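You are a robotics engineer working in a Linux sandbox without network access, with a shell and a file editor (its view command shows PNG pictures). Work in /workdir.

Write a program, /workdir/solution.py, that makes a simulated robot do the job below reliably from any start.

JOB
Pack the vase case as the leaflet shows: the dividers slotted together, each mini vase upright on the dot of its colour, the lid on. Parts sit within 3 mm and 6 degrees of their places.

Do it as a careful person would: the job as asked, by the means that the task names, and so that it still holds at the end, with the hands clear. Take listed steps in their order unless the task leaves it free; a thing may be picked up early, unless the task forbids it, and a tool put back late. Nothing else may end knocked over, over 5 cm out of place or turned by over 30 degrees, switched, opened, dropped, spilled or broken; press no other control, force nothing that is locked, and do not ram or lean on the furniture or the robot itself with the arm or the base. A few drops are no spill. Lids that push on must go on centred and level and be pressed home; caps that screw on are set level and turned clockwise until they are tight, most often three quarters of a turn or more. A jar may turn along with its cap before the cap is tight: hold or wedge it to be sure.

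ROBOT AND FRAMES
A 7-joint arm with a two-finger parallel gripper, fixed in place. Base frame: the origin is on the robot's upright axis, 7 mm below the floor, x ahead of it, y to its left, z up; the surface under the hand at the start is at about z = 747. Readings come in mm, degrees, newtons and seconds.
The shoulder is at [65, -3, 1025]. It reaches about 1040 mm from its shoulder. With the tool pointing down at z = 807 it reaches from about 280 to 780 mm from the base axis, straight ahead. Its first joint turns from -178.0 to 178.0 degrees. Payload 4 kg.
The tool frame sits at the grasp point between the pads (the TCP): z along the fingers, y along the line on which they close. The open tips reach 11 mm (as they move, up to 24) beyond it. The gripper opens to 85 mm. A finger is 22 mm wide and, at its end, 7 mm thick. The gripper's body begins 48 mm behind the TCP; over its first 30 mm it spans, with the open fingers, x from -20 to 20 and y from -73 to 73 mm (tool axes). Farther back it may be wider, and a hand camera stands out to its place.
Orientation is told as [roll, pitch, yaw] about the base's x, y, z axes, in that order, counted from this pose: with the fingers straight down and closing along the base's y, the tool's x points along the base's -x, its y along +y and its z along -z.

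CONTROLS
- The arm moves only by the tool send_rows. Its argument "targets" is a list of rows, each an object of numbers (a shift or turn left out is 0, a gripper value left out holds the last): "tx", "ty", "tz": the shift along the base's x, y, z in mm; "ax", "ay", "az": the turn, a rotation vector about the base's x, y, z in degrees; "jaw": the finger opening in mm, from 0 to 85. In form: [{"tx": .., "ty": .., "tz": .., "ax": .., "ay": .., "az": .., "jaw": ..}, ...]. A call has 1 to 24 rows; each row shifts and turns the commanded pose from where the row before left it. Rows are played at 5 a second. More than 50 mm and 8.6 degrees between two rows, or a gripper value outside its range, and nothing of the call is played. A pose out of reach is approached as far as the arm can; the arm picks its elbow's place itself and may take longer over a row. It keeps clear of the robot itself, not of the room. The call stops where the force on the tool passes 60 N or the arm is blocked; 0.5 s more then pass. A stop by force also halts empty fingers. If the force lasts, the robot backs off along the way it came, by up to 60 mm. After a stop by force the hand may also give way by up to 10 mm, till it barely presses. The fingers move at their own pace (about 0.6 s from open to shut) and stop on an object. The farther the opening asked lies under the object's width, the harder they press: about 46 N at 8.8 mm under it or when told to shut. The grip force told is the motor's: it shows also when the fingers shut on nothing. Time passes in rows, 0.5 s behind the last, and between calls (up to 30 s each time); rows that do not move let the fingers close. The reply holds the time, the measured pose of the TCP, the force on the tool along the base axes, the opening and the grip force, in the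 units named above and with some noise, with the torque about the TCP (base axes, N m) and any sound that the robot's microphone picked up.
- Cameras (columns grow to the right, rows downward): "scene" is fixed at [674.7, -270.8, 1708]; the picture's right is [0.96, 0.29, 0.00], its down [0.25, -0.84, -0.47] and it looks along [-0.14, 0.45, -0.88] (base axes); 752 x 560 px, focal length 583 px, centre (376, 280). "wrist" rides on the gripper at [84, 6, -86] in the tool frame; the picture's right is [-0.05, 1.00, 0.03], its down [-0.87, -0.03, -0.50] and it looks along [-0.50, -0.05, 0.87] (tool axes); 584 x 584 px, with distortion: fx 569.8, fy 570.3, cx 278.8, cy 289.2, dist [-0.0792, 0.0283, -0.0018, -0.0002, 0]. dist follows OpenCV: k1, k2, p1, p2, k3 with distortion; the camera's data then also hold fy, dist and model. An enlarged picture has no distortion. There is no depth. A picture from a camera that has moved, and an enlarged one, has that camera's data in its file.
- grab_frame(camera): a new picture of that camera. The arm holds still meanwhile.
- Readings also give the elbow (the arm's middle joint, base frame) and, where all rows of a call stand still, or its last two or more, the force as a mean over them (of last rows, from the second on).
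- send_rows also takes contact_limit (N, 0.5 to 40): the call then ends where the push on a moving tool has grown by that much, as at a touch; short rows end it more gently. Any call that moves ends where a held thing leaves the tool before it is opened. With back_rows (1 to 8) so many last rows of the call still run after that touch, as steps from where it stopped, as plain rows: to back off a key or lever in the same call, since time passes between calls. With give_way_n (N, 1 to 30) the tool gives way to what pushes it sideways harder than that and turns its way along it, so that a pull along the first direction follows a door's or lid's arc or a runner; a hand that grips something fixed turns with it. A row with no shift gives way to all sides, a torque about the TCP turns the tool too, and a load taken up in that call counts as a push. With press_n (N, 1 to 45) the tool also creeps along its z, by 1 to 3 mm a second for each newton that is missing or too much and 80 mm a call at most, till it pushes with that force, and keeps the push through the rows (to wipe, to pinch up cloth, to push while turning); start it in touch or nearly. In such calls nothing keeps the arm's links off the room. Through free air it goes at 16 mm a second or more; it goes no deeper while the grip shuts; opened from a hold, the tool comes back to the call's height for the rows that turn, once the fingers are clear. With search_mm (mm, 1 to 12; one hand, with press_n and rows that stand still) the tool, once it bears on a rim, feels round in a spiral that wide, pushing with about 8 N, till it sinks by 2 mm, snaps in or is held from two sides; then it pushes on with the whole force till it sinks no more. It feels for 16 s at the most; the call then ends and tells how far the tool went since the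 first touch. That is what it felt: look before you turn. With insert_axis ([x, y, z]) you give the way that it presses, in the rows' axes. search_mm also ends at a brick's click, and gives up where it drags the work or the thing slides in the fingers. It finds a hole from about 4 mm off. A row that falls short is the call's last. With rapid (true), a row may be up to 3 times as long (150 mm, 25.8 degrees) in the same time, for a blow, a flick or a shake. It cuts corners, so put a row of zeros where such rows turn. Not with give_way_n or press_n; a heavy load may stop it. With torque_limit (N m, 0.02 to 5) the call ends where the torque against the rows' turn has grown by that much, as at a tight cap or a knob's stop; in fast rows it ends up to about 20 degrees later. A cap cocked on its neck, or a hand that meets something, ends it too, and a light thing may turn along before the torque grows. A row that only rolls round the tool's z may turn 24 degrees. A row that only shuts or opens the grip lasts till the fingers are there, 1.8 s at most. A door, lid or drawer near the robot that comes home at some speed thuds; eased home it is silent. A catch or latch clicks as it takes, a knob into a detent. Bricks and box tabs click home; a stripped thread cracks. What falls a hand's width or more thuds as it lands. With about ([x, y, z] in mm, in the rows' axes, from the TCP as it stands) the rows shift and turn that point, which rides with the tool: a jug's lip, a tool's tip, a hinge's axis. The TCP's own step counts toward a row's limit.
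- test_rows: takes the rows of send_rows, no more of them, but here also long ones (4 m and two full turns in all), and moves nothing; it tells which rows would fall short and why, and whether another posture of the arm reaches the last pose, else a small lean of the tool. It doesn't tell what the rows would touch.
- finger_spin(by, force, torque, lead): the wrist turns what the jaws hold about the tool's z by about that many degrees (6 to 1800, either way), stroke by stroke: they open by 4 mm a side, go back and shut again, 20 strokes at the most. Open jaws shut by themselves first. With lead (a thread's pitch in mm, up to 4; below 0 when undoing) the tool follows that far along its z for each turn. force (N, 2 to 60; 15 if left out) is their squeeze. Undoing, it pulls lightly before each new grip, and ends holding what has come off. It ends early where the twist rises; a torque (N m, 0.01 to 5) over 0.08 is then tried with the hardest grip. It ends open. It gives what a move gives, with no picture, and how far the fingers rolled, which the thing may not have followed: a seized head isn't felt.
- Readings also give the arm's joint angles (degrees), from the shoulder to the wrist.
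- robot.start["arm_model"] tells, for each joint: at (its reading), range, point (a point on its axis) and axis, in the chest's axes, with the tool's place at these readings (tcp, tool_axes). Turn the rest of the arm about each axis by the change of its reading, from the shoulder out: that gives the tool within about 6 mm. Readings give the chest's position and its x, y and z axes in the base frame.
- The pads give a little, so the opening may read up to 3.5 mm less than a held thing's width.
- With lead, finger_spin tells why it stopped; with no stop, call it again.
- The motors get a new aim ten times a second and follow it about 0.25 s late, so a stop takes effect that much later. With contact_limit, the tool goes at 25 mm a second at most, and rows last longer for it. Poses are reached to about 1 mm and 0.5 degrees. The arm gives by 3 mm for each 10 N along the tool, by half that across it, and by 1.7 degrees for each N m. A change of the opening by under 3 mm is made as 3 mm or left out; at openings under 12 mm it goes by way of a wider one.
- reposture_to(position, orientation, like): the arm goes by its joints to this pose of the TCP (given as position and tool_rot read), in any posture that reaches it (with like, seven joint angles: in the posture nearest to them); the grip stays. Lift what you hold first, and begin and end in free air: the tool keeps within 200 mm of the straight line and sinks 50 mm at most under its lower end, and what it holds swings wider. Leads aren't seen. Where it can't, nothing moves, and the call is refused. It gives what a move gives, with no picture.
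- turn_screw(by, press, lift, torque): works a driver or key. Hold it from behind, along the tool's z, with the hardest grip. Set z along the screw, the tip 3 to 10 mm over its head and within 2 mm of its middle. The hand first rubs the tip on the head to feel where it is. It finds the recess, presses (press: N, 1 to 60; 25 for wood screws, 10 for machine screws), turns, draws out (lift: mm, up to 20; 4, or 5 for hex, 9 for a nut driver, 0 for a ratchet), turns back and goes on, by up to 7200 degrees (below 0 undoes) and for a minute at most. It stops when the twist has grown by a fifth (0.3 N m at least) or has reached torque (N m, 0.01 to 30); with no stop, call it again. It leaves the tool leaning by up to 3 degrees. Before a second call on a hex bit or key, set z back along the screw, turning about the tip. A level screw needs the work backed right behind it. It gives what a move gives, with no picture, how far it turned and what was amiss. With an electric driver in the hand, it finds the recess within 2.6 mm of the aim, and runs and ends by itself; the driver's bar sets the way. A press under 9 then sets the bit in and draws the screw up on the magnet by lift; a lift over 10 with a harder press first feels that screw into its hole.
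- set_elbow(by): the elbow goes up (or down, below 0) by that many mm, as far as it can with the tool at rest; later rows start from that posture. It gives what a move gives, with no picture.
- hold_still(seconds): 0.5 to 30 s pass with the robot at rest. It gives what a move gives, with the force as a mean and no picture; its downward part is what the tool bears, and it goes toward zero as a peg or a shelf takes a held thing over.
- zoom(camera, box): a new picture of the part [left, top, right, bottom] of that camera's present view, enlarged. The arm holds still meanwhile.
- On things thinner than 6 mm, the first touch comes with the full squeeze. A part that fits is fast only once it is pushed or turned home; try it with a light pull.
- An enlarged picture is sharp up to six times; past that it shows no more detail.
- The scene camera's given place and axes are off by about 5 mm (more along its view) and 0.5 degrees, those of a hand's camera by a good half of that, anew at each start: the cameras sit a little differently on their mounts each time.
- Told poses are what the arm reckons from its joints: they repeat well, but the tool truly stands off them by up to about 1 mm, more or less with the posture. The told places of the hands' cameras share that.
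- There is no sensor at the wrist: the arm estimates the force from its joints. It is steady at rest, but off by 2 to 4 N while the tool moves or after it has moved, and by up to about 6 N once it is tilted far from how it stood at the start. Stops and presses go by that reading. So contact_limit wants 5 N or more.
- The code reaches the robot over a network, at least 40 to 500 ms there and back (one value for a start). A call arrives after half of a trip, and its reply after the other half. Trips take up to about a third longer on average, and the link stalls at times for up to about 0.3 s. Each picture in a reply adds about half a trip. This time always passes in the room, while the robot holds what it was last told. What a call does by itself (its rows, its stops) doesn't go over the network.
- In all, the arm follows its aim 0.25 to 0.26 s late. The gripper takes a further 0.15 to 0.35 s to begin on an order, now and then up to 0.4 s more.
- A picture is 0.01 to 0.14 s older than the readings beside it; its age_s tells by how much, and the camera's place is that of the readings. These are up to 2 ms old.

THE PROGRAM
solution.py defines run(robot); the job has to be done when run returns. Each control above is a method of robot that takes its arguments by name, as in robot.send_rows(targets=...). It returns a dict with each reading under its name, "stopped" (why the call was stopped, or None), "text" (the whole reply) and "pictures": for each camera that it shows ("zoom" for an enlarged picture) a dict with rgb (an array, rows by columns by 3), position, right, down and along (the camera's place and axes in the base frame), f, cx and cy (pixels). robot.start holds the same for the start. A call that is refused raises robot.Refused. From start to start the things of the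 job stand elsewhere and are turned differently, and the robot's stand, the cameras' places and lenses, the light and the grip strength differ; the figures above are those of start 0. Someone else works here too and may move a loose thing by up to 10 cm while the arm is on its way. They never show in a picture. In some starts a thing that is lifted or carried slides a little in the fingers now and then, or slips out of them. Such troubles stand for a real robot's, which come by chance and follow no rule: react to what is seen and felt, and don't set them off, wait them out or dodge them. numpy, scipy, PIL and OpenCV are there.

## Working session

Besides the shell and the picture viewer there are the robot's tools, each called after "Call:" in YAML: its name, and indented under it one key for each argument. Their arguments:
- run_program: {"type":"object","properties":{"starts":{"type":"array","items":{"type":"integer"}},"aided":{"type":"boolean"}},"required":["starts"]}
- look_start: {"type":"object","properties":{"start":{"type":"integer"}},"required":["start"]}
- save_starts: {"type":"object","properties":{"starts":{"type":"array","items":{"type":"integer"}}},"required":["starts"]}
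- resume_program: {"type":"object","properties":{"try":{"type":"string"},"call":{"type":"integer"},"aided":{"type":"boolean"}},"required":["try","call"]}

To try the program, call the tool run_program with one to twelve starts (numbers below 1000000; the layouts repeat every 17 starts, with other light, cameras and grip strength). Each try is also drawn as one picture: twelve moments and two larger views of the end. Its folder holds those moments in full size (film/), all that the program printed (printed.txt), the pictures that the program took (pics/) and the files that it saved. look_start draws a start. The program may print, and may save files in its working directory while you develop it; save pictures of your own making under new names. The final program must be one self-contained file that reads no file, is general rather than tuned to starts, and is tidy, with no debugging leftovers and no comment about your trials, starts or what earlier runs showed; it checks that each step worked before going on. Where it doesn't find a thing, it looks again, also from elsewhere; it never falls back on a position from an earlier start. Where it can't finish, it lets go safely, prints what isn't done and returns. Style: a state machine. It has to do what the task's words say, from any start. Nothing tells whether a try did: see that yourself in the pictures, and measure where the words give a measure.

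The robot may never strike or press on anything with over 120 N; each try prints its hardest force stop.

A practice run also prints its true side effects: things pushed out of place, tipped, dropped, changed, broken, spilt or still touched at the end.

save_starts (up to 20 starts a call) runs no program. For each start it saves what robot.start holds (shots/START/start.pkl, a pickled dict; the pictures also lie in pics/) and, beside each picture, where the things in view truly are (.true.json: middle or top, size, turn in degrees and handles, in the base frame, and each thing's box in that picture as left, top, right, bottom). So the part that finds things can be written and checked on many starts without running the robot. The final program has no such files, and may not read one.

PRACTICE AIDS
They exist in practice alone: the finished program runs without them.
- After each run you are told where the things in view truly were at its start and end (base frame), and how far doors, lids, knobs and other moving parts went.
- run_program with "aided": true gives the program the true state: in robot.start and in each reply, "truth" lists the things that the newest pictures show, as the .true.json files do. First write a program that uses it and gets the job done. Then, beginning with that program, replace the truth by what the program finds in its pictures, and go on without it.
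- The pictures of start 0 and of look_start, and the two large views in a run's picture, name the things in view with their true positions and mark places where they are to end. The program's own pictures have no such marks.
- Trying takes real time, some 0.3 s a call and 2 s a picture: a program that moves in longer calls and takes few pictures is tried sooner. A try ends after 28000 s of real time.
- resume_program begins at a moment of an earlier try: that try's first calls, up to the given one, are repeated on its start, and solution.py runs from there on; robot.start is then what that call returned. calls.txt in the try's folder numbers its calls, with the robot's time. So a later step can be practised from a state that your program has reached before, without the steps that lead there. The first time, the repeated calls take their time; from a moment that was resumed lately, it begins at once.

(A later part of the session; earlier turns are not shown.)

```bash
cd /workdir; cat src/e_parts.py
```

```text
# ------------------------------------------------------------------- parts

GENTLY = None  # for what a firm grip would crush: the fingers shut only till they press


@dataclass
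class Grasp:
    tool: np.ndarray  # the tool in the frame of the held part
    width: float  # of the part between the pads
    opened: float  # the jaw on the way to the part
    shut: float  # the jaw that holds the part, or GENTLY
    cost: float
    bank: float = 0.0  # how far the closing fingers tip the part about its x

    @property
    def loose(self):
        return self.width + 6

    def at(self, pose):
        """The tool pose for taking a part that has this pose."""
        hinge = Z * (5 if abs(self.bank) < 10 else 0)
        return pose @ shift(hinge) @ turn(X * self.bank) @ shift(-hinge) @ self.tool


def pinch(point, roll, pitch, depth, width):
    """The tool pose whose fingertips reach `depth` past a point of a part."""
    return shift(point) @ turn(Z * roll) @ turn(Y * pitch) @ DOWN @ shift(Z * (depth - fingertip(width)))


class Part:
    """A thing of the job. Its frame is at the middle of its foot, z up."""
    needed, needed_in_space = 0.7, 0.62  # support at which a sighting counts, in one view and in several
    glimpse = 0.25  # share of its outline that tells whether it is still in its place
    good_sides, best_slant = (), 18
    freedom = FLAT_ON_BOARD
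    restarts = box((0, -5, 5), (0, -5, 5), (0,))
    play = np.array([4, 1, 4, 3, 12, 12.0])  # how it can shift in the fingers, along the tool's axes
    slides = box((0, -4, 4, -8, 8), (0,), (0, 5))
    ups = ((Z, 5),)  # its directions that may point up at rest, and within how many degrees they seem to
    give = 0.0  # share of its width by which the grip may squash it
    squeeze = 1.9  # force with which it is held gently
    berth = 1.0  # how many times the usual room it is given while it stands loose
    seat_play = FLAT_ON_BOARD  # how it can shift in its seat
    hover = 0.0  # height over its seat from which it is aimed
    depths = (1, 2.5, 4, 5.5)  # how far past its seat it is lowered, step by step, till it is felt to bear
    entered = 3.5  # height over its seat below which it is past all edges
    slack = (1, 1, 1)  # how far to rub it along x and y and about z
    tolerance = 2.2  # how far beside its seat it may be let go
    press = 0.0  # force with which it is pushed home

    def __init__(self, name, shape, seat=None):
        self.name, self.shape, self.seat = name, shape, seat
        self.any_light = self.seated_shape = shape
        self.pose = None  # where it was seen last
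        self.missing = True
        self.packed = False
        self.fallen = False  # whether it has slipped from the fingers since it was last lifted
        self.in_the_way = False  # whether it has to leave its seat, so that an earlier part can be set right

    def standing(self, point, yaw):
        return self.shape.resting(turn(Z * yaw), point)

    def best_side(self, bearing):
        """The side from which it shows best, counted from the far side."""
        return min((wrap(heading(self.pose[:3, 0]) + side - bearing) for side in self.good_sides), key=abs, default=0)

    def refit(self, view, world):
        """Fits the part near its pose, from several starts so as not to settle on a neighbouring edge."""
        blockers = world.blockers(self)
        return world.settled(view, self, best_of(fit([view], self.shape, self.pose @ shift(step), self.freedom, 3.5, blockers)
                                                 for step in self.restarts))

    def tumbled(self, views, world, mark, points, attitudes):
        """Sightings of the part in any of these attitudes, with its mark at one of the first free points."""
        free = [point for point in points if world.clearance(point[None], self) > 3]
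        guesses = [shift(point) @ attitude @ shift(-mark) for point in free[:2] for attitude in attitudes]
        return recognise(views, self.shape, guesses, ANYHOW, 11, world.blockers(self), tries=12)

    def refit_held(self, view, tool, in_hand, squash, blockers):
        """Fits the part in the fingers, where it may have slid; the least slide that explains the view is believed."""
        shape = self.shape.squashed(in_hand[1, :3], np.clip(squash, 0, self.give))
        sightings = [fit([view], shape, tool @ shift(slide) @ in_hand, self.play, 2.4, blockers, tool) for slide in self.slides]
        return sightings[np.argmin([sighting.error for sighting in sightings] + 0.01 * norm(self.slides, axis=1))]

    def stopovers(self, world):
        """Where it may be put down to be taken anew: pairs of a bearer and poses on it, the better kind first."""
        yaws = range(0, 360 // len(self.shape.symmetries), 30)
        return [(None, [self.standing(place, yaw) for place in world.free_places(self) for yaw in yaws])]

    def distrust(self, grasp, penalty):
        """Raises the cost of all grasps that put the fingers where this one does."""
        for other in self.grasps:
            if gap(other.tool, grasp.tool)[0] < 1 and abs(other.tool[:3, 1] @ grasp.tool[:3, 1]) > 0.99:
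                other.cost += penalty

    def rubbing(self):
        """Small shifts and turns that cover all ways in which it may be off its seat."""
        time = np.linspace(0, 2 * math.pi, 48)
        steps = np.zeros((len(time), 6))
        steps[:, [0, 1, 5]] = np.sin(time[:, None] * [2, 5, 3]) * self.slack
        return steps


class Case(Part):
    needed = 0.55

    def __init__(self, scale):
        super().__init__("case", case_shape(scale))
        self.colours = None  # of the dots, in the order of CELLS

    def sightings(self, view, world):
        """Any two neighbouring dots, or packed vases, suggest where the case is."""
        scale = self.shape.scale
        marks = np.vstack([spots(view, colour, world.mark_height(colour), 16, 3) for colour in VASE_ORDER])
        marks = world.below(marks[world.on_table(marks)])
        cells = CELLS * [scale, scale, 0]
        options = []
        for (a, b), (c, d) in itertools.product(itertools.combinations(marks, 2), itertools.combinations(cells, 2)):
            if norm(c - d) < 1.1 * CELL * scale and abs(norm(a - b) - norm(c - d)) < 8:
                guess = shift((a + b) / 2) @ turn(Z * (heading(b - a) - heading(d - c))) @ shift(-(c + d) / 2)
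                apart = norm(apply(guess, cells)[:, None] - marks, axis=2).min(axis=1)
                options.append((np.minimum(apart, 15).sum(), guess))
        guesses = [self.by_colours(view, guess, world)
                   for misfit, guess in sorted(options, key=lambda option: option[0])[:16] if misfit < 58]
        return recognise([view], self.shape, guesses, ABOUT_LEVEL, 9)

    def by_colours(self, view, pose, world):
        """The pose, turned the way round in which the colours match."""
        if self.colours is None:
            return pose
        columns = [VASE_ORDER.index(colour) for colour in self.colours]
        return max((pose @ twin for twin in self.shape.symmetries),
                   key=lambda twin: self.colour_table(view, twin, world)[range(len(CELLS)), columns].sum())

    def fill(self, vases):
        self.shape = self.seated_shape = case_shape(self.shape.scale, [inverse(self.pose) @ vase.pose for vase in vases])

    def colour_table(self, view, pose, world):
        """How much each cell (rows) shows each colour (columns)."""
        ring = at_height(rectangle(6, 6), 0)
        table = np.zeros((len(CELLS), len(VASE_ORDER)))
        for column, colour in enumerate(VASE_ORDER):
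            middles = apply(pose, CELLS * self.shape.scale) * [1, 1, 0] + Z * world.mark_height(colour)
            table[:, column] = sample(view.paint(colour), view.project(middles[:, None] + ring)[0]).mean(axis=1)
        return table ** 2


class Divider(Part):
    needed, needed_in_space = 0.62, 0.75
    good_sides, best_slant = (-120, -90, -60, 60, 90, 120), 25
    play = np.array([0.01, 0.5, 0.01, 0.1, 0.01, 0.2])
    slides = [0 * X]
    ups = ((Z, 2), (Y, 10), (-Y, 10))
    berth = 2.5
    seat_play = np.array([0.2, 5, 0.1, 0.1, 0.1, 50])
    hover = RIM - FLOOR + 8
    entered = 9.0
    slack = (0.8, 1, 0.8)
    press = 8.0

    def __init__(self, name, scale, seat, crosswise):
        self.half = (SHORT_HALF if crosswise else LONG_HALF) * scale
        self.crosswise = crosswise
        slots = (0,) if crosswise else (-CELL / 2, CELL / 2)
        shape, self.any_light, seated = divider_shapes(scale, self.half / scale, slots, slots_up=not crosswise)
        super().__init__(name, shape, seat)
        self.seated_shape = seated

    def sightings(self, view, world):
        """Each straight white edge may be the top or the foot of a divider."""
        height = DIVIDER_HEIGHT * self.shape.scale
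        guesses = []
        for pixels in view.without(world.blockers(self)).white_lines():
            for z in (0, height):
                a, b = view.on_level(pixels, world.level + z) - Z * z
                if 25 < norm(b - a) < 2 * self.half + 10 and world.on_table(np.array([a, b])).all():
                    inward = unit(b - a) * (self.half - 2)
                    guesses += [self.standing(middle, heading(b - a)) for middle in (a + inward, b - inward)]
        seen = recognise([view], self.shape, guesses, FLAT_ON_BOARD, 4, tries=10)
        return [sighting for sighting in seen if self.ends_show(view, sighting.pose)]

    def sightings_in_space(self, views, world, near):
        """Any free edge on which the views agree may be a long side of the divider, however it lies."""
        ends = np.vstack([space_lines(*pair) for pair in itertools.combinations(views, 2)])
        ends = ends[(abs(ends - near - Z * 30) < [250, 250, 62]).all(axis=(1, 2))]
        worth = (sum(on_lines(view, ends) for view in views) - 2.5) * np.sqrt(norm(ends[:, 1] - ends[:, 0], axis=1))
        edges = []
        for a, b in ends[np.argsort(-worth)[:(worth > 0).sum()]]:
            new = all(norm(apply(inverse(edge), [a, b])[:, 1:], axis=1).max() > 3 for edge in edges)
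            if new and norm(b - a) < 2 * self.half + 5 and world.clearance((a + b)[None] / 2, self) > 0.7:
                edges.append(shift((a + b) / 2) @ turn(Z * heading(b - a)) @ turn(Y * (angle_between(unit(b - a), Z) - 90)))

        def best(guesses, free_half, tries):
            spine = self.shape.middle + np.outer(np.linspace(-free_half, free_half, 25), X)
            free = [guess for guess in guesses if world.clearance(apply(guess, spine), self) > -2.2]
            return recognise(views, self.any_light, free, ANYHOW, 3.8, world.blockers(self), tries)

        rough = best([edge @ turn(X * roll) for edge in edges[:25] for roll in range(0, 360, 15)], 10, tries=10)
        flip = shift(2 * self.shape.middle) @ turn(X * 180)
        changes = [shift(X * x) @ way_up for x in np.arange(-self.half, self.half, 4) for way_up in (np.eye(4), flip)]
        return [seen for sighting in rough for seen in best([sighting.pose @ change for change in changes], self.half, tries=2)]

    def ends_show(self, view, pose):
        """Whether the white stops at both ends, so that this is no piece of something longer."""
        top = DIVIDER_HEIGHT * self.shape.scale - 2
        points = apply(pose, [[(side * (self.half + x), 0, top) for x in (-8, -5, 5, 8)] for side in (-1, 1)])
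        colours = sample(view.rgb, view.project(points)[0])
        change = norm(colours[:, :2].mean(axis=1) - colours[:, 2:].mean(axis=1), axis=1)
        return view.shows(points.reshape(-1, 3)).all() and change.min() > 0.15

    def grasps(self):
        """By the faces, with one tip in the camera's view and the fingers clear of the crossings; or by the edges."""
        top = DIVIDER_HEIGHT * self.shape.scale
        offsets = (25, 33, 18, 43, 50) if self.crosswise else (12, 45, 58, 68, 75)
        slants = [(0, bank) for bank in (*np.arange(-7.5, 8, 1.5), -16, 16, -24, 24)]
        slants += itertools.product((-15, 15, -30, 30), (0, -7, 7))
        edgewise = [(0, 5.5), (0, 3), (-15, 4), (15, 4), (-30, 2.5), (30, 2.5)]
        grasps = []
        for twin in self.shape.symmetries:
            for x, (pitch, bank) in itertools.product(offsets, slants):
                cost = abs(x - offsets[0]) + 12 * abs(bank) + 4 * abs(pitch)
                grasps.append(Grasp(twin @ pinch((-x, 0, top), 0, pitch, 15, 2), 2, max(13, 1.5 * abs(bank)), 0, cost, bank))
            grasps += [Grasp(twin @ pinch((-x, 0, top), 0, 0, 10, 2), 2, 8, 0, 25) for x in offsets]
            for x, end, (pitch, depth) in itertools.product(np.arange(self.half - 8, 5, -14), (-1, 1), edgewise):
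                tool = twin @ shift((end * x, 0, top / 2)) @ turn(X * 90) @ pinch(0 * X, 0, pitch, depth, top)
                cost = x + 30 * (5.5 - depth)
                grasps += [Grasp(tool @ turn(Z * roll), top, top + 8, GENTLY, cost) for roll in (0, 180)]
        return grasps

    def pushes(self):
        """Where the side of the shut fingers can push it when it lies flat, and one step of that; from under its middle."""
        behind, beside = np.array([self.half, DIVIDER_HEIGHT * self.shape.scale / 2]) + FINGER_HALF
        ways = [(Y * aside - X * behind, 0, shift(X * 8)) for aside in (0, -5, 5)] + [(-Y * beside, 90, shift(Y * 8))]
        for end, inset in itertools.product((-1, 1), (14, 4)):
            pivot = shift(-X * end * 0.8 * self.half)
            ways.append((X * end * (self.half - inset) - Y * beside, 90, pivot @ turn(Z * end * 8) @ inverse(pivot)))
        return [(twin @ pinch(point, roll + flip, 0, 0, 0), twin @ step @ inverse(twin))
                for point, roll, step in ways for flip in (0, 180) for twin in self.shape.symmetries]

    def stopovers(self, world):
        """Held by its edges, it is laid across a corner of the lid, where the fingers can get at its faces."""
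        lid, scale = world.parts[-1], self.shape.scale
        flat = turn(Z * 90) @ turn(X * 90) @ shift(-self.shape.middle)
        poses = [lid.pose @ shift(corner * scale) @ turn(Z * (heading(np.sign(corner)) + askew)) @ flat
                 for corner in at_height(rectangle(*(LID_HALF - self.half / 4)), LID_TOP + 1)
                 for askew in (-90, -65, -45, -20, 20, 45, 65, 90) if not lid.missing]

        def room(points):
            handle, = lid.shape.opaque
            return min(world.clearance(points, self, lid), handle.distance(apply(inverse(lid.pose), points)).min())

        return super().stopovers(world) + [(lid, [pose for pose in poses if room(apply(pose, self.shape.skin)) > 5])]

    def tip(self, in_hand):
        """The lower corner of the end that the camera sees, in the tool frame."""
        return max(apply(in_hand, [(side * self.half, 0, 2) for side in (-1, 1)]), key=lambda corner: corner[0])

    def slide(self, view, tool, in_hand, colour):
        """How far it has slid lengthwise, read from where its tip ends in front of a dot of that colour."""
        slides = np.arange(-12, 12, 0.2)
        points = self.tip(in_hand) + box(slides, (-4.5, 0, 4.5), (0,)).reshape(-1, 3, 3)
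        left, middle, right = sample(view.paint(colour), view.project(apply(tool, points))[0]).T
        covered = 0.55 * np.minimum(left, right) - middle
        return slides[np.argmax(np.cumsum(covered) - 0.05 * abs(slides))]


class Vase(Part):
    freedom = ANY_WAY
    restarts = [0 * X, 4 * X, -4 * X, 4 * Y, -4 * Y]
    give = 0.07
    squeeze = 1.15
    slides = box((0, -4, 4, -8, 8), (0,), (0, 5, -3))
    depths = (0.5, 2)
    hover = VASE_HEIGHT + 8
    tolerance = 1.6

    def __init__(self, colour, scale, seat):
        super().__init__(f"{colour} vase", vase_shape(scale, colour), seat)
        self.colour = colour

    def sightings(self, view, world):
        seen = []
        for spot in spots(view, self.colour, world.level + 27, 24, 5):
            if not world.on_table(spot):
                continue
            foot = spot * [1, 1, 0] + Z * world.grounds(self, spot)[0]
            seen += recognise([view], self.shape, [self.standing(foot, yaw) for yaw in (0, 30, 60)], ANY_WAY, 12)
            if max(sighting.support for sighting in seen) < 0.85:
                attitudes = [turn(Z * yaw) @ turn(Y * lean) @ turn(Z * roll) for yaw in range(0, 360, 30)
                             for lean in (20, 90) for roll in (-21, 21)]
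                attitudes += [turn(Z * yaw) @ turn(Y * 180) for yaw in (0, 30, 60)]
                guesses = [self.shape.resting(attitude, foot) for attitude in attitudes]
                seen += recognise([view], self.shape, guesses, ANY_WAY, 10, tries=10)
        return sorted(seen, key=lambda sighting: -sighting.merit)

    def sightings_in_space(self, views, world, near):
        attitudes = [turn(Z * yaw) @ turn(Y * lean) @ turn(Z * roll) for lean in range(0, 181, 30)
                     for yaw in range(0, 360, 30 if lean % 180 else 360) for roll in (0, 30, 60)]
        return self.tumbled(views, world, self.shape.middle, lumps(views, self.colour, near, 24), attitudes)

    def refit_held(self, view, tool, in_hand, squash, blockers):
        """A light grip does not straighten a vase, so it may also sit crooked in the fingers."""
        sighting = super().refit_held(view, tool, in_hand, squash, blockers)
        if sighting.support > self.needed:
            return sighting
        guesses = [tool @ turn(tilt) @ in_hand for tilt in itertools.product((0, -14, 14), repeat=3)]
        rough = recognise([view], self.shape, guesses, ANY_WAY, 8, blockers, tries=6)[0]
        crooked = super().refit_held(view, tool, inverse(tool) @ rough.pose, squash, blockers)
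        return crooked if crooked.support > 0.85 and crooked.shown > 0.7 else sighting

    def stopovers(self, world):
        attitudes = [turn(Z * yaw) @ turn(Y * 92) @ turn(Z * roll) for yaw in range(0, 360, 30) for roll in (-21, 21)]
        lying = [self.shape.resting(attitude, place) for place in world.free_places(self) for attitude in attitudes]
        return super().stopovers(world) + [(None, lying)]

    def grasps(self):
        """Best across two corners, which leaves room in a full case; lightly, for the vase is paper."""
        scale = self.shape.scale
        grasps = []
        for roll in np.arange(0, 360, 22.5):
            off_corner = abs(roll % 90 - 45)
            width = {0: 43, 22.5: 40.5, 45: 44.6}[off_corner] * scale
            heights = [35 * scale] * 4 if off_corner == 45 else (DIVIDER_HEIGHT * scale + 12, 38, 33, 28)
            for pitch in (0, 15, 25, 35, 45, 60, 70, 90, 105, 120, 135):
                height = np.interp(pitch, (0, 15, 45, 60), heights)
                for side, (room, depth) in itertools.product({-pitch, pitch}, ((17, 9), (10, 9), (10, 4))):
                    cost = pitch + 0.06 * off_corner ** 2 + (17 - room) * 3 + (9 - depth) * 16
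                    tool = pinch(Z * height, roll, side, depth, width)
                    grasps.append(Grasp(tool, width, width + room, GENTLY, cost))
        return grasps


class Lid(Part):
    needed, needed_in_space = 0.45, 0.45
    glimpse = 0.09
    berth = 2.0
    good_sides, best_slant = (-130, -50, 50, 130), 35
    play = np.array([3, 0.5, 0.3, 0.1, 2, 0.1])
    hover = FLOOR + VASE_HEIGHT - LEDGE + 8
    entered = 5.0
    slack = (1.2, 1, 0.7)
    press = 15.0

    def __init__(self, scale, seat):
        super().__init__("lid", lid_shape(scale), seat)

    def sightings(self, view, world):
        seen = []
        for spot in spots(view, "handle", world.level + 55, 12, 6):
            if world.on_table(spot):
                guesses = [self.standing(spot - Z * 55, yaw) for yaw in range(0, 180, 9)]
                seen += recognise([view], self.shape, guesses, FLAT_ON_BOARD, 9, tries=2)
        return sorted(seen, key=lambda sighting: -sighting.merit)

    def sightings_in_space(self, views, world, near):
        tilts = [0 * X, *(apply(turn(Z * side), X * angle) for side in range(0, 360, 45) for angle in (13, 26, 39))]
        attitudes = [turn(Z * yaw) @ turn(tilt) for yaw in range(0, 180, 9) for tilt in tilts]
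        handle = Z * (LID_TOP + HANDLE_TOP) / 2 * self.shape.scale
        return self.tumbled(views, world, handle, lumps(views, "handle", near + Z * 35, 12), attitudes)

    def grasps(self):
        scale = self.shape.scale
        tips = Z * (LID_TOP * scale + 3)
        return [Grasp(pinch(tips, roll, 0, 0, width * scale), width * scale, width + 16, width * scale - 8, width)
                for roll, width in ((0, 17.3), (180, 17.3), (90, 30.3), (270, 30.3))]
```

```bash
cd /workdir; cat src/f_world.py
```

```text
# ------------------------------------------------------------------- world

MAP_STEP = 5.0
ARM_RANGE = 1100.0
SEAT_DISTANCE, SEAT_ANGLE = 2.7, 5.4  # what the job allows, less the error of measuring


def blueness(view, points):
    """How much bluer than red the view shows the points; NaN for those outside it."""
    pixels = view.project(points)[0]
    red, green, blue = sample(view.rgb, pixels).transpose(2, 0, 1)
    return np.where(view.frames(pixels), np.log((blue + 0.04) / (red + 0.04)), np.nan)


class World:
    """What is known about the board and the things on it."""

    def __init__(self, level):
        self.level = level  # height of the board's top
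        self.board, self.board_half = shift(Z * level), BOARD_SIZE / 2
        self.fixed, self.stands = [], []  # solids in the board's frame
        self.case = Case(1.0)
        self.parts = []
        self.held = None
        axis = np.arange(-ARM_RANGE, ARM_RANGE, MAP_STEP)
        self.grid = np.stack(np.meshgrid(axis, axis, level), axis=-1)[:, :, 0]
        self.bare = np.zeros(self.grid.shape[:2], bool)

    def find_board(self, views):
        """The board is the blue patch of its size; its y axis points away from the robot."""
        self.grid[..., 2] = self.level
        blue = np.fmax.reduce([blueness(view, self.grid) for view in views])
        in_range = norm(self.grid[..., :2], axis=-1) < ARM_RANGE
        options = []
        for threshold in np.arange(-0.2, 0.9, 0.05):
            patches, count = ndimage.label(ndimage.binary_opening((blue > threshold) & in_range, iterations=2))
            if count:
                patch = patches == np.bincount(patches.ravel())[1:].argmax() + 1
                middle, size, yaw = cv2.minAreaRect(self.grid[patch][:, :2].astype(np.float32))
                misfit = abs(np.sort(size)[::-1] - BOARD_SIZE * self.case.shape.scale).sum()
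                pose = shift([*middle, self.level]) @ turn(Z * (yaw + 90 * (size[0] < size[1])))
                options.append((misfit, misfit - 0.02 * patch.sum(), pose, patch))
        options = [option for option in options if option[0] < 120]
        if not options:
            return False
        _, _, pose, self.bare = min(options, key=lambda option: option[1])
        self.board_half = BOARD_SIZE * self.case.shape.scale / 2
        self.board = self.squared_up(pose @ turn(Z * 180 * (pose[:3, 1] @ place_of(pose) < 0)))
        self.fixed = self.furniture()
        return True

    def squared_up(self, board):
        """The board's pose, fitted to the straight stretches of its patch's rim."""
        rim = self.grid[ndimage.binary_dilation(self.bare) ^ ndimage.binary_erosion(self.bare)]

        def moved(x):
            return board @ shift(x * [1, 1, 0]) @ turn(x * Z)

        def misses(x):
            return (abs(apply(inverse(moved(x)), rim)[:, :2]) - self.board_half).max(axis=1)

        return moved(least_squares(misses, np.zeros(3), loss="cauchy", f_scale=MAP_STEP).x)

    def find_stands(self, views):
        """The stands are the narrow strips of wood on the board. Of one that seems too narrow, either side may be hidden."""
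        grid = np.stack(np.meshgrid(*(np.arange(8 - half, half - 8, 1.5) for half in self.board_half), STAND_HEIGHT), axis=-1)[:, :, 0]
        blue = np.array([blueness(view, apply(self.board, grid)) for view in views])
        blue -= np.nanmedian(blue)
        wood = ndimage.binary_opening((blue < -0.62).sum(axis=0) > (blue > -0.3).sum(axis=0))
        patches, count = ndimage.label(ndimage.binary_closing(wood, iterations=2))
        strips = [cv2.minAreaRect(grid[patches == number + 1][:, :2].astype(np.float32)) for number in range(count)]
        self.stands = [prism(cv2.boxPoints((middle, [max(side, 2 * STAND_WIDTH - side) for side in size], yaw)), 0, STAND_HEIGHT)
                       for middle, size, yaw in strips if 5 < min(size) < 24 < max(size)]

    def unpack_kit(self, view, pose, scale):
        """Lists the parts in the leaflet's order, with their seats in the case."""
        self.level = self.board[2, 3] = pose[2, 3]
        self.case = Case(scale)
        self.case.pose, self.case.missing = pose, False
        table = self.case.colour_table(view, pose, self)
        self.case.colours = [VASE_ORDER[column] for column in linear_sum_assignment(-table)[1]]
        floor = shift(Z * FLOOR * scale)
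        self.parts = [Divider("long divider", scale, floor, crosswise=False)]
        self.parts += [Divider(f"{which} short divider", scale, floor @ shift(X * x * scale) @ turn(Z * 90), crosswise=True)
                       for which, x in (("first", -CELL / 2), ("second", CELL / 2))]
        self.parts += [Vase(colour, scale, shift(CELLS[self.case.colours.index(colour)] * scale)) for colour in VASE_ORDER]
        self.parts += [Lid(scale, shift(Z * LEDGE * scale))]

    def on_table(self, points):
        return (abs(apply(inverse(self.board), points)[..., :2]) < self.board_half + [220, 100]).all(axis=-1)

    def below(self, points):
        """The points, set down on the board."""
        return points * [1, 1, 0] + Z * self.level

    def beyond(self, point):
        """How far a point is beyond the board's edge."""
        return (abs(apply(inverse(self.board), point)[:2]) - self.board_half).max()

    def off_brink(self, frame):
        """How far a frame on the board is from standing just short of its front or a side, with its x pointing over the edge."""
        local = inverse(self.board) @ frame
        x, y, _ = place_of(local)
        if self.beyond(place_of(frame)) > -5:
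            return math.inf
        askew = np.degrees(np.arccos(np.minimum(abs(local[:2, 0]), 1)))
        return (abs(self.board_half - [abs(x), -y] - 11) + 0.5 * askew).min()

    def in_case(self, point):
        if not self.parts:
            return False
        return (abs(apply(inverse(self.case.pose), point)[:2]) < INSIDE * self.case.shape.scale).all()

    def over_case(self, part):
        """Whether a part was last in the case or over it."""
        return part.pose is not None and self.in_case(part.shape.centre(part.pose))

    def grounds(self, part, point):
        """The heights at which a part may stand at this point, the likelier first."""
        if part is not self.case and self.in_case(point):
            return [self.case.pose[2, 3] + FLOOR * self.case.shape.scale]
        beyond = self.beyond(point)
        return [z for z, there in ((self.level, beyond < 10), (self.level - BOARD_THICKNESS, beyond > -10)) if there]

    def mark_height(self, colour):
        """The height at which a cell shows its colour: that of its dot, or of its vase."""
        packed = any(part.packed and part.name.startswith(colour) for part in self.parts)
        return self.level + FLOOR + 42 * packed

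    def seat_of(self, part):
        """The part's pose in the case, the way round that is nearest to its own."""
        return part.shape.twin_near(self.case.pose @ part.seat, part.pose)

    def off_seat(self, part):
        """How far a part is beside its seat, above it, and askew."""
        seat = self.seat_of(part)
        offset = place_of(part.pose) - place_of(seat)
        return norm(offset[:2]), offset[2], gap(seat, part.pose)[1]

    def seated(self, part, share=1.0):
        """Whether a part is within that share of what its seat allows."""
        aside, above, askew = self.off_seat(part)
        return max(math.hypot(aside, above) / SEAT_DISTANCE, askew / SEAT_ANGLE) < share

    def nearly_seated(self, part):
        """Whether a part can be set right without being taken out."""
        if part.missing or part.in_the_way:
            return False
        return (np.array(self.off_seat(part)) < [4, part.hover - 6, 18]).all()

    def loose(self):
        return [part for part in self.parts if not part.packed]

    def packed_vases(self):
        return [part for part in self.parts if part.packed and isinstance(part, Vase)]

    def things(self, *but):
        return [part for part in [self.case, *self.parts] if not part.missing and part not in (*but, self.held)]

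    def blockers(self, part):
        return [(solid, other.pose) for other in self.things(part) for solid in other.shape.opaque]

    def put(self, part, pose):
        """Notes where a part is; what is packed goes with the case."""
        if part is self.case:
            for other in self.parts:
                if other.packed:
                    other.pose = pose @ inverse(part.pose) @ other.pose
        part.pose, part.missing = pose, False

    def settled(self, view, part, sighting):
        """A part that seems to stand upright on the ground is fitted as doing so."""
        for level in self.grounds(part, place_of(sighting.pose)):
            if lean_of(sighting.pose) < 5 and abs(sighting.pose[2, 3] - level) < 4.5:
                foot = view.on_level(view.project(place_of(sighting.pose))[0], level)
                guess = part.standing(foot, heading(sighting.pose[:3, 0]))
                upright = fit([view], part.shape, guess, FLAT_ON_BOARD, 3, self.blockers(part))
                if upright.support > sighting.support - 0.08:
                    return upright
        return sighting

    def taken(self, part, pose):
        """Whether another thing is known to be where this sighting puts the part."""
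        inner = apply(pose, part.shape.middle + 0.8 * (part.shape.corners - part.shape.middle))
        for other in self.things(part):
            local = apply(inverse(other.pose), inner)
            if np.mean(np.min([solid.distance(local) for solid in other.shape.solids], axis=0) < 1.5) > 0.5:
                return True
        return False

    def pinned(self, part, pose):
        """Whether a part in this pose reaches under a loose vase, which would be lifted along."""
        lifted = apply(pose, part.shape.skin) + Z * 11
        return any(solid.distance(apply(inverse(other.pose), lifted)).min() < 1 for other in self.things(part)
                   if isinstance(other, Vase) and not other.packed for solid in other.shape.solids)

    def spot(self, view, part):
        """Searches a whole view for a part. Returns the first sighting that stands a closer look, or None."""
        pose, missing = part.pose, part.missing
        for sighting in part.sightings(view, self):
            if self.parts and sighting.support > part.needed - 0.25:
                self.put(part, sighting.pose)
                sighting = part.refit(view, self)
                self.put(part, pose)
                part.missing = missing
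            if sighting.support > part.needed and sighting.shown > 0.45 and not self.taken(part, sighting.pose):
                return sighting
        return None

    def discover(self, views, part):
        """Believes the view that shows the part most clearly. Returns whether any does."""
        sightings = [sighting for view in views if (sighting := self.spot(view, part))]
        if sightings:
            self.put(part, best_of(sightings).pose)
        return bool(sightings)

    def discover_in_space(self, views, part, near):
        """Searches views of one place from several sides for a part in any attitude. Returns whether it is there."""
        known = self.blockers(part) + [(stand, self.board) for stand in self.stands]
        views = [view.without(known) for view in views]
        sightings = part.sightings_in_space(views, self, near)
        if part.pose is not None:
            sightings.append(fit(views, part.any_light, part.pose, ANYHOW, 4, self.blockers(part)))
        for sighting in sorted(sightings, key=lambda sighting: -sighting.merit - 25 * sighting.pose[2, 2]):
            needed = part.needed_in_space - 0.03 * sighting.pose[2, 2]  # upright is likelier than upside down
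            if sighting.support > needed and sighting.shown > 0.3 and not self.taken(part, sighting.pose):
                part.shape = part.any_light
                self.put(part, self.grounded(part, sighting.pose))
                return True
        return False

    def grounded(self, part, pose):
        """The pose, set flat on the ground if it nearly is."""
        centre = part.shape.centre(pose)
        for (up, doubt), level in itertools.product(part.ups, self.grounds(part, centre)):
            tilt = swing(pose[:3, :3] @ up, Z)
            resting = part.shape.resting(turn(tilt) @ attitude_of(pose), centre * [1, 1, 0] + Z * level)
            if norm(tilt) < doubt and norm(part.shape.centre(resting) - centre) < 2.5:
                return resting
        return pose

    def follow(self, view, part, least_shown=0.4):
        """Finds a part about where it was. Returns whether it is there."""
        if part.pose is None:
            return False
        sighting = part.refit(view, self)
        moved = math.inf if part.missing else max(gap(sighting.pose, part.pose))
        needed = part.needed + (-0.15 if moved < 0.6 else -0.05 if moved < 2 else 0.1)
        there = sighting.support > needed and sighting.shown > least_shown
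        if there:
            self.put(part, sighting.pose)
        return there

    def locate(self, views, part, least_shown=0.4):
        """Finds a part, where it was or elsewhere. Returns whether it is there."""
        return any(self.follow(view, part, least_shown) for view in views) or self.discover(views, part)

    def confirm(self, view, part):
        """As locate, but a view in which the part's place is hidden does not speak against it."""
        return part.refit(view, self).shown < part.glimpse or self.locate([view], part, 0.8 * part.glimpse)

    def measure_seated(self, view, part):
        """Finds a part in or near its seat. Returns whether the view shows it there."""
        seat, blockers = self.seat_of(part), self.blockers(part)
        seated = best_of(fit([view], part.seated_shape, seat, part.seat_play, span, blockers, axes=seat) for span in (3, 8))
        if seated.support < part.needed - 0.1:
            return False
        free = fit([view], part.seated_shape, seated.pose, part.seat_play + [0, 0, 4, 0, 1, 0], 3, blockers, axes=seat)
        self.put(part, free.pose if free.pose[2, 3] > seat[2, 3] + SEAT_DISTANCE else seated.pose)
        return True

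    def review(self, view, but=None):
        """Notices loose things that are no longer where they were."""
        for part in self.things(but):
            if not part.packed and view.shows(apply(part.pose, part.shape.corners)).mean() > 0.8:
                sighting = part.refit(view, self)
                if sighting.shown > 0.7 and sighting.support < part.needed - 0.2:
                    part.missing = not self.discover([view], part)

    def furniture(self):
        """Board, table, and the slope that the leaflet may fill behind the board."""
        x, y = self.board_half
        slope = [(side * 900, y + back, z) for side in (-1, 1) for back, z in ((5, -9), (200, 265), (400, 265), (400, -9))]
        return [Solid(box((-x, x), (-y, y), (-100, 0))), Solid(slope),
                Solid(box((-x - 400, x + 400), (-y - 90, y + 600), (-100, -BOARD_THICKNESS)))]

    def clearance(self, points, *but):
        """How near the points come to the furniture or to a thing."""
        local = apply(inverse(self.board), points)
        nearest = min((solid.distance(local).min() for solid in self.fixed + self.stands), default=local[:, 2].min())
        for part in self.things(*but):
            berth = 1 if part.packed else part.berth
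            near = points[norm(points - part.shape.centre(part.pose), axis=1) < part.shape.radius + berth * max(nearest, 0)]
            if len(near):
                local = apply(inverse(part.pose), near)
                nearest = min(nearest, *(solid.distance(local).min() / berth for solid in part.shape.solids))
        return nearest

    def free_places(self, part, count=3):
        """Roomy places on the bare board, at an easy reach, where a part can be put down."""
        room = ndimage.distance_transform_edt(ndimage.binary_closing(self.bare)) * MAP_STEP
        points, room = self.grid[room > 35], room[room > 35] + 25
        for other in self.things(part):
            local = apply(inverse(other.pose), points + Z * 3)
            room = np.min([room, *(solid.distance(local) for solid in other.shape.solids)], axis=0)
        worth = np.minimum(room, 110) - 0.5 * np.maximum(abs(norm(points[:, :2], axis=1) - 590) - 70, 0)
        places = []
        for point in points[room > part.shape.radius][np.argsort(-worth[room > part.shape.radius])]:
            if len(places) < count and all(norm(point - place) > 70 for place in places):
                places.append(self.below(point))
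        return places


def calibrate(shots, case):
    """Solves for the wrist camera's offset on its mount, the case's pose and the kit's scale.

    `shots` are (view, sighting) pairs of the empty case from several sides.
    Also returns the worst view's error in mm.
    """
    lines = []
    for view, sighting in shots:
        on_dots = sighting.match.hits(sighting.pose) & (sighting.match.owners == 0)
        twin = inverse(case.shape.twin_near(sighting.pose, case.pose)) @ sighting.pose
        lines.append((view.told, apply(twin, sighting.match.points[on_dots]) / case.shape.scale,
                      sighting.match.planes[on_dots] @ view.pose[:3, :3]))

    def unpack(x):
        return displacement(x[:6]), case.pose @ displacement(x[6:12]), 1 + x[12] / 100

    def misses(x):
        correction, pose, scale = unpack(x)
        return [(apply(inverse(told @ correction) @ pose, points * scale) * planes).sum(axis=1)
                for told, points, planes in lines]

    doubt = np.array([8, 8, 8, 1, 1, 1, 100, 100, 100, 0.3, 0.3, 100, 10])
    x = least_squares(lambda x: np.concatenate([*misses(x), x / doubt]), np.zeros(13), loss="soft_l1", f_scale=0.5).x
    return *unpack(x), max(math.sqrt(np.mean(miss ** 2)) for miss in misses(x))
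```

```bash
cd /workdir; cat src/g_plan.py
```

```text
# ---------------------------------------------------------------- planning

STANDOFF = 50.0  # length of the straight approach to a part
TRAVEL_HEIGHT = 78.0  # of the lowest point of hand and load, over the board
EDGE_MARGIN = 80.0  # how far behind the board's front a load is raised to that height
GOOD_ENOUGH = 10.0  # a strain so low that it is not worth looking for less


@functools.lru_cache(maxsize=None)
def hand_points(opening):
    spacings = [3, 6, 10] * 2 + [16] * 5
    return np.vstack([solid.skin(spacing) for solid, spacing in zip(hand_solids(opening), spacings)])


def ranked(options):
    """The possible ones of some (cost, thing) pairs, the cheapest first."""
    return sorted((option for option in options if option[0] < math.inf), key=lambda option: option[0])


def cheapest(options, surcharge):
    """The (cost, thing) pair, of ranked ones, that is about the cheapest with its surcharge."""
    best = math.inf, None
    for cost, thing in options:
        if cost + GOOD_ENOUGH < best[0]:
            best = min(best, (cost + surcharge(thing), thing), key=lambda option: option[0])
    return best


class Plan:
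    """How a part is taken and where it is to go: into the case, or onto the lid or the board to be taken anew."""

    def __init__(self, grasp, goal, bearer):
        self.grasp, self.bearer = grasp, bearer
        self.final = isinstance(bearer, Case)
        self.place = inverse(bearer.pose) @ goal if bearer else goal

    @property
    def goal(self):
        return self.bearer.pose @ self.place if self.bearer else self.place


class Planner:
    """Chooses grasps, viewpoints and routes that the arm reaches without touching anything."""

    def __init__(self, arm, world):
        self.arm, self.world = arm, world

    def room(self, pose, opening, *but):
        return self.world.clearance(apply(pose, hand_points(round(opening))), *but)

    def strain(self, pose, opening, part, least_room=0.8):
        """What it costs to work on a part at a tool pose; infinite where the arm cannot."""
        lean = angle_between(pose[:3, 2], -Z)
        way = [pose @ shift(-Z * share * STANDOFF) for share in (0, 0.3, 1)]
        if lean > 80 or not all(map(self.arm.reaches, way)):
            return math.inf
        room = math.inf
        for step in way:
            room = min(room, self.room(step, opening, part))
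            if room < least_room:
                return math.inf
        *_, roll, wrist, twist = abs(self.arm.posture(pose))
        awkward = 0.05 * twist + max(twist - 120, 0) + 3 * max(roll - 95, 0) + 5 * max(24 - wrist, 0)
        stretched = not self.arm.reaches(shift(Z * 50) @ way[-1])
        return 60 / np.clip(room, 0.5, 8) + awkward + 0.02 * lean ** 2 + 25 * stretched

    def taking(self, part, grasp, pose):
        return self.strain(grasp.at(pose), grasp.opened, part)

    def leaving(self, part, grasp, pose):
        return self.strain(pose @ grasp.tool, grasp.loose, part)

    def choose(self, part):
        """The best way to take a part to its seat or, failing that, nearer to it; None if there is no room."""
        if isinstance(part, Divider) and self.world.pinned(part, part.pose):
            return None
        holds = ranked((grasp.cost + self.taking(part, grasp, part.pose), grasp) for grasp in part.grasps)
        if holds and self.world.nearly_seated(part):
            return Plan(holds[0][1], self.world.seat_of(part), self.world.case)
        hides_damage = isinstance(part, Lid) and part.fallen  # it is put aside, so that the vases can be checked
        return self.deliver(part, holds, direct=part is self.world.loose()[0] and not hides_damage)

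    def deliver(self, part, holds, direct):
        """The best plan for any of these (cost, grasp) pairs. Stopovers are priced back from the seat."""
        bearer, places = self.world.case, [(0, self.world.seat_of(part))] if direct else []
        for earlier, stopovers in [*part.stopovers(self.world), (None, [])]:
            goals = [(cost, pose @ twin) for cost, pose in places for twin in part.shape.symmetries]
            _, pair = cheapest(ranked((a + b, (grasp, goal)) for a, grasp in holds for b, goal in goals),
                               lambda pair: self.leaving(part, *pair))
            if pair:
                return Plan(*pair, bearer)
            bearer, places = earlier, self.priced(part, stopovers, goals) if holds and stopovers else []
        return None

    def priced(self, part, stopovers, goals):
        """The stopovers, ranked by the cost of going on to one of the goals, and by their nearness to the edge."""
        def onward(grasp):
            return cheapest(goals, lambda goal: self.leaving(part, grasp, goal))[0] if goals else 0

        def price(pose):
            risk = 2 * max(self.world.beyond(place_of(pose)) + 40, 0)
            return risk + cheapest(grasps, lambda grasp: self.taking(part, grasp, pose))[0]

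        grasps = ranked((grasp.cost + onward(grasp), grasp) for grasp in part.grasps)
        return ranked((price(pose), pose) for pose in stopovers)

    def stroke(self, part, frame, outline, tool, step):
        """Pushes a flat divider in thought. For each step: where its frame gets to, its room there, and the tool's way."""
        least_room = min(self.world.clearance(apply(frame, outline), part) - 0.1, 0)
        way = [frame @ inverse(step) @ tool, frame @ tool]
        if self.world.beyond(place_of(way[0])) > 0 or self.strain(shift(Z * 4) @ way[0], 0, part) == math.inf:
            return
        while len(way) < 20 and gap(way[1], way[-1])[1] < 35:
            frame = frame @ step
            way, room = way + [frame @ tool], self.world.clearance(apply(frame, outline), part)
            if (self.world.off_brink(frame) == math.inf or not self.arm.reaches(shift(Z * STANDOFF) @ way[-1])
                    or room < least_room or self.room(shift(Z * 4) @ way[-1], 0, part) < 2.5):
                return
            yield frame, room, way

    def shove(self, part):
        """The tool's way for the first of a few pushes that bring an end of a fallen divider out over the board's edge."""
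        flat = part.shape.resting(turn(X * 90), 0 * X)
        skin = apply(flat, part.shape.skin)
        outline = np.vstack([skin * [0.95, 0.8, 0] + Z * 4, skin * [1.03, 1.1, 0] + Z * 14])  # it may only graze stands
        frame = shift(self.world.below(part.shape.centre(part.pose))) @ turn(Z * heading(part.pose[:3, 0]))
        queue, visited, order = [(0, 0, 0, frame, None)], set(), itertools.count(1)
        while queue and len(visited) < 400:
            _, _, spent, frame, first = heapq.heappop(queue)
            cell = tuple(np.r_[frame[:2, 3], heading(frame[:3, 0]) % 180] // 14)
            if first and self.world.off_brink(frame) < 12 and not self.world.pinned(part, frame @ flat):
                if any(self.taking(part, grasp, frame @ flat) < math.inf for grasp in part.grasps):
                    return first
            if cell not in visited:
                visited.add(cell)
                for push in part.pushes:
                    for moved, room, way in self.stroke(part, frame, outline, *push):
                        cost = spent + 25 + len(way) + 3 * max(10 - room, 0)
                        heapq.heappush(queue, (cost + 1.5 * self.world.off_brink(moved), next(order), cost, moved, first or way))
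        raise Trouble(f"the {part.name} cannot be pushed to an edge")

    def viewpoint(self, mount, target, distance, side, slant):
        """The tool pose nearest to one that shows the target from that side and slant."""
        bearing = heading(target - self.arm.shoulder)
        changes = itertools.product((0, 60, 120), range(-160, 181, 20), range(-70, 31, 10))
        for farther, around, over in sorted(changes, key=lambda c: 0.4 * c[0] + 0.3 * abs(c[1]) + abs(c[2])):
            pose = (shift(target) @ turn(Z * (bearing + side + around)) @ turn(Y * (slant + over)) @ turn(Z * 90)
                    @ DOWN @ shift(-Z * (distance + farther)) @ turn(X * -7) @ inverse(mount))
            if self.arm.reaches(pose) and self.room(pose, WIDE_OPEN) > 30:
                return pose
        raise Trouble("there is no viewpoint in reach")

    def lift_off(self, points):
        """Corners of a way that lifts a load and, while it is still low, takes it away from the table's edge."""
        board, lifted = self.world.board, shift(Z * 24) @ self.arm.aim
        too_near = EDGE_MARGIN - self.world.board_half[1] - (inverse(board) @ lifted)[1, 3]
        inward = (shift(board[:3, 1] * way) @ lifted for way in np.arange(10, too_near, 10))
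        free = itertools.takewhile(lambda pose: self.arm.reaches(shift(Z * TRAVEL_HEIGHT) @ pose)
                                   and self.world.clearance(apply(pose, points)) > 10, inward)
        return [lifted, lifted, *list(free)[-1:]]

    def route(self, goal, points):
        """Corners of a way up, across and down that keeps the points of hand and load clear."""
        start = self.arm.aim
        for height in self.world.level + TRAVEL_HEIGHT + np.arange(0, 250, 25):
            up, over = (self.arm.drawn_in(shift(Z * max(height - apply(pose, points)[:, 2].min(), 0)) @ pose)
                        for pose in (start, goal))
            if all(self.world.clearance(apply(pose, points)) > 12 and self.arm.posture(pose)[3] < ELBOW_END
                   for pose in self.arm.line(up, over, 30)):
                return [up, up, over, over, goal]
        raise Trouble("there is no free way")
```

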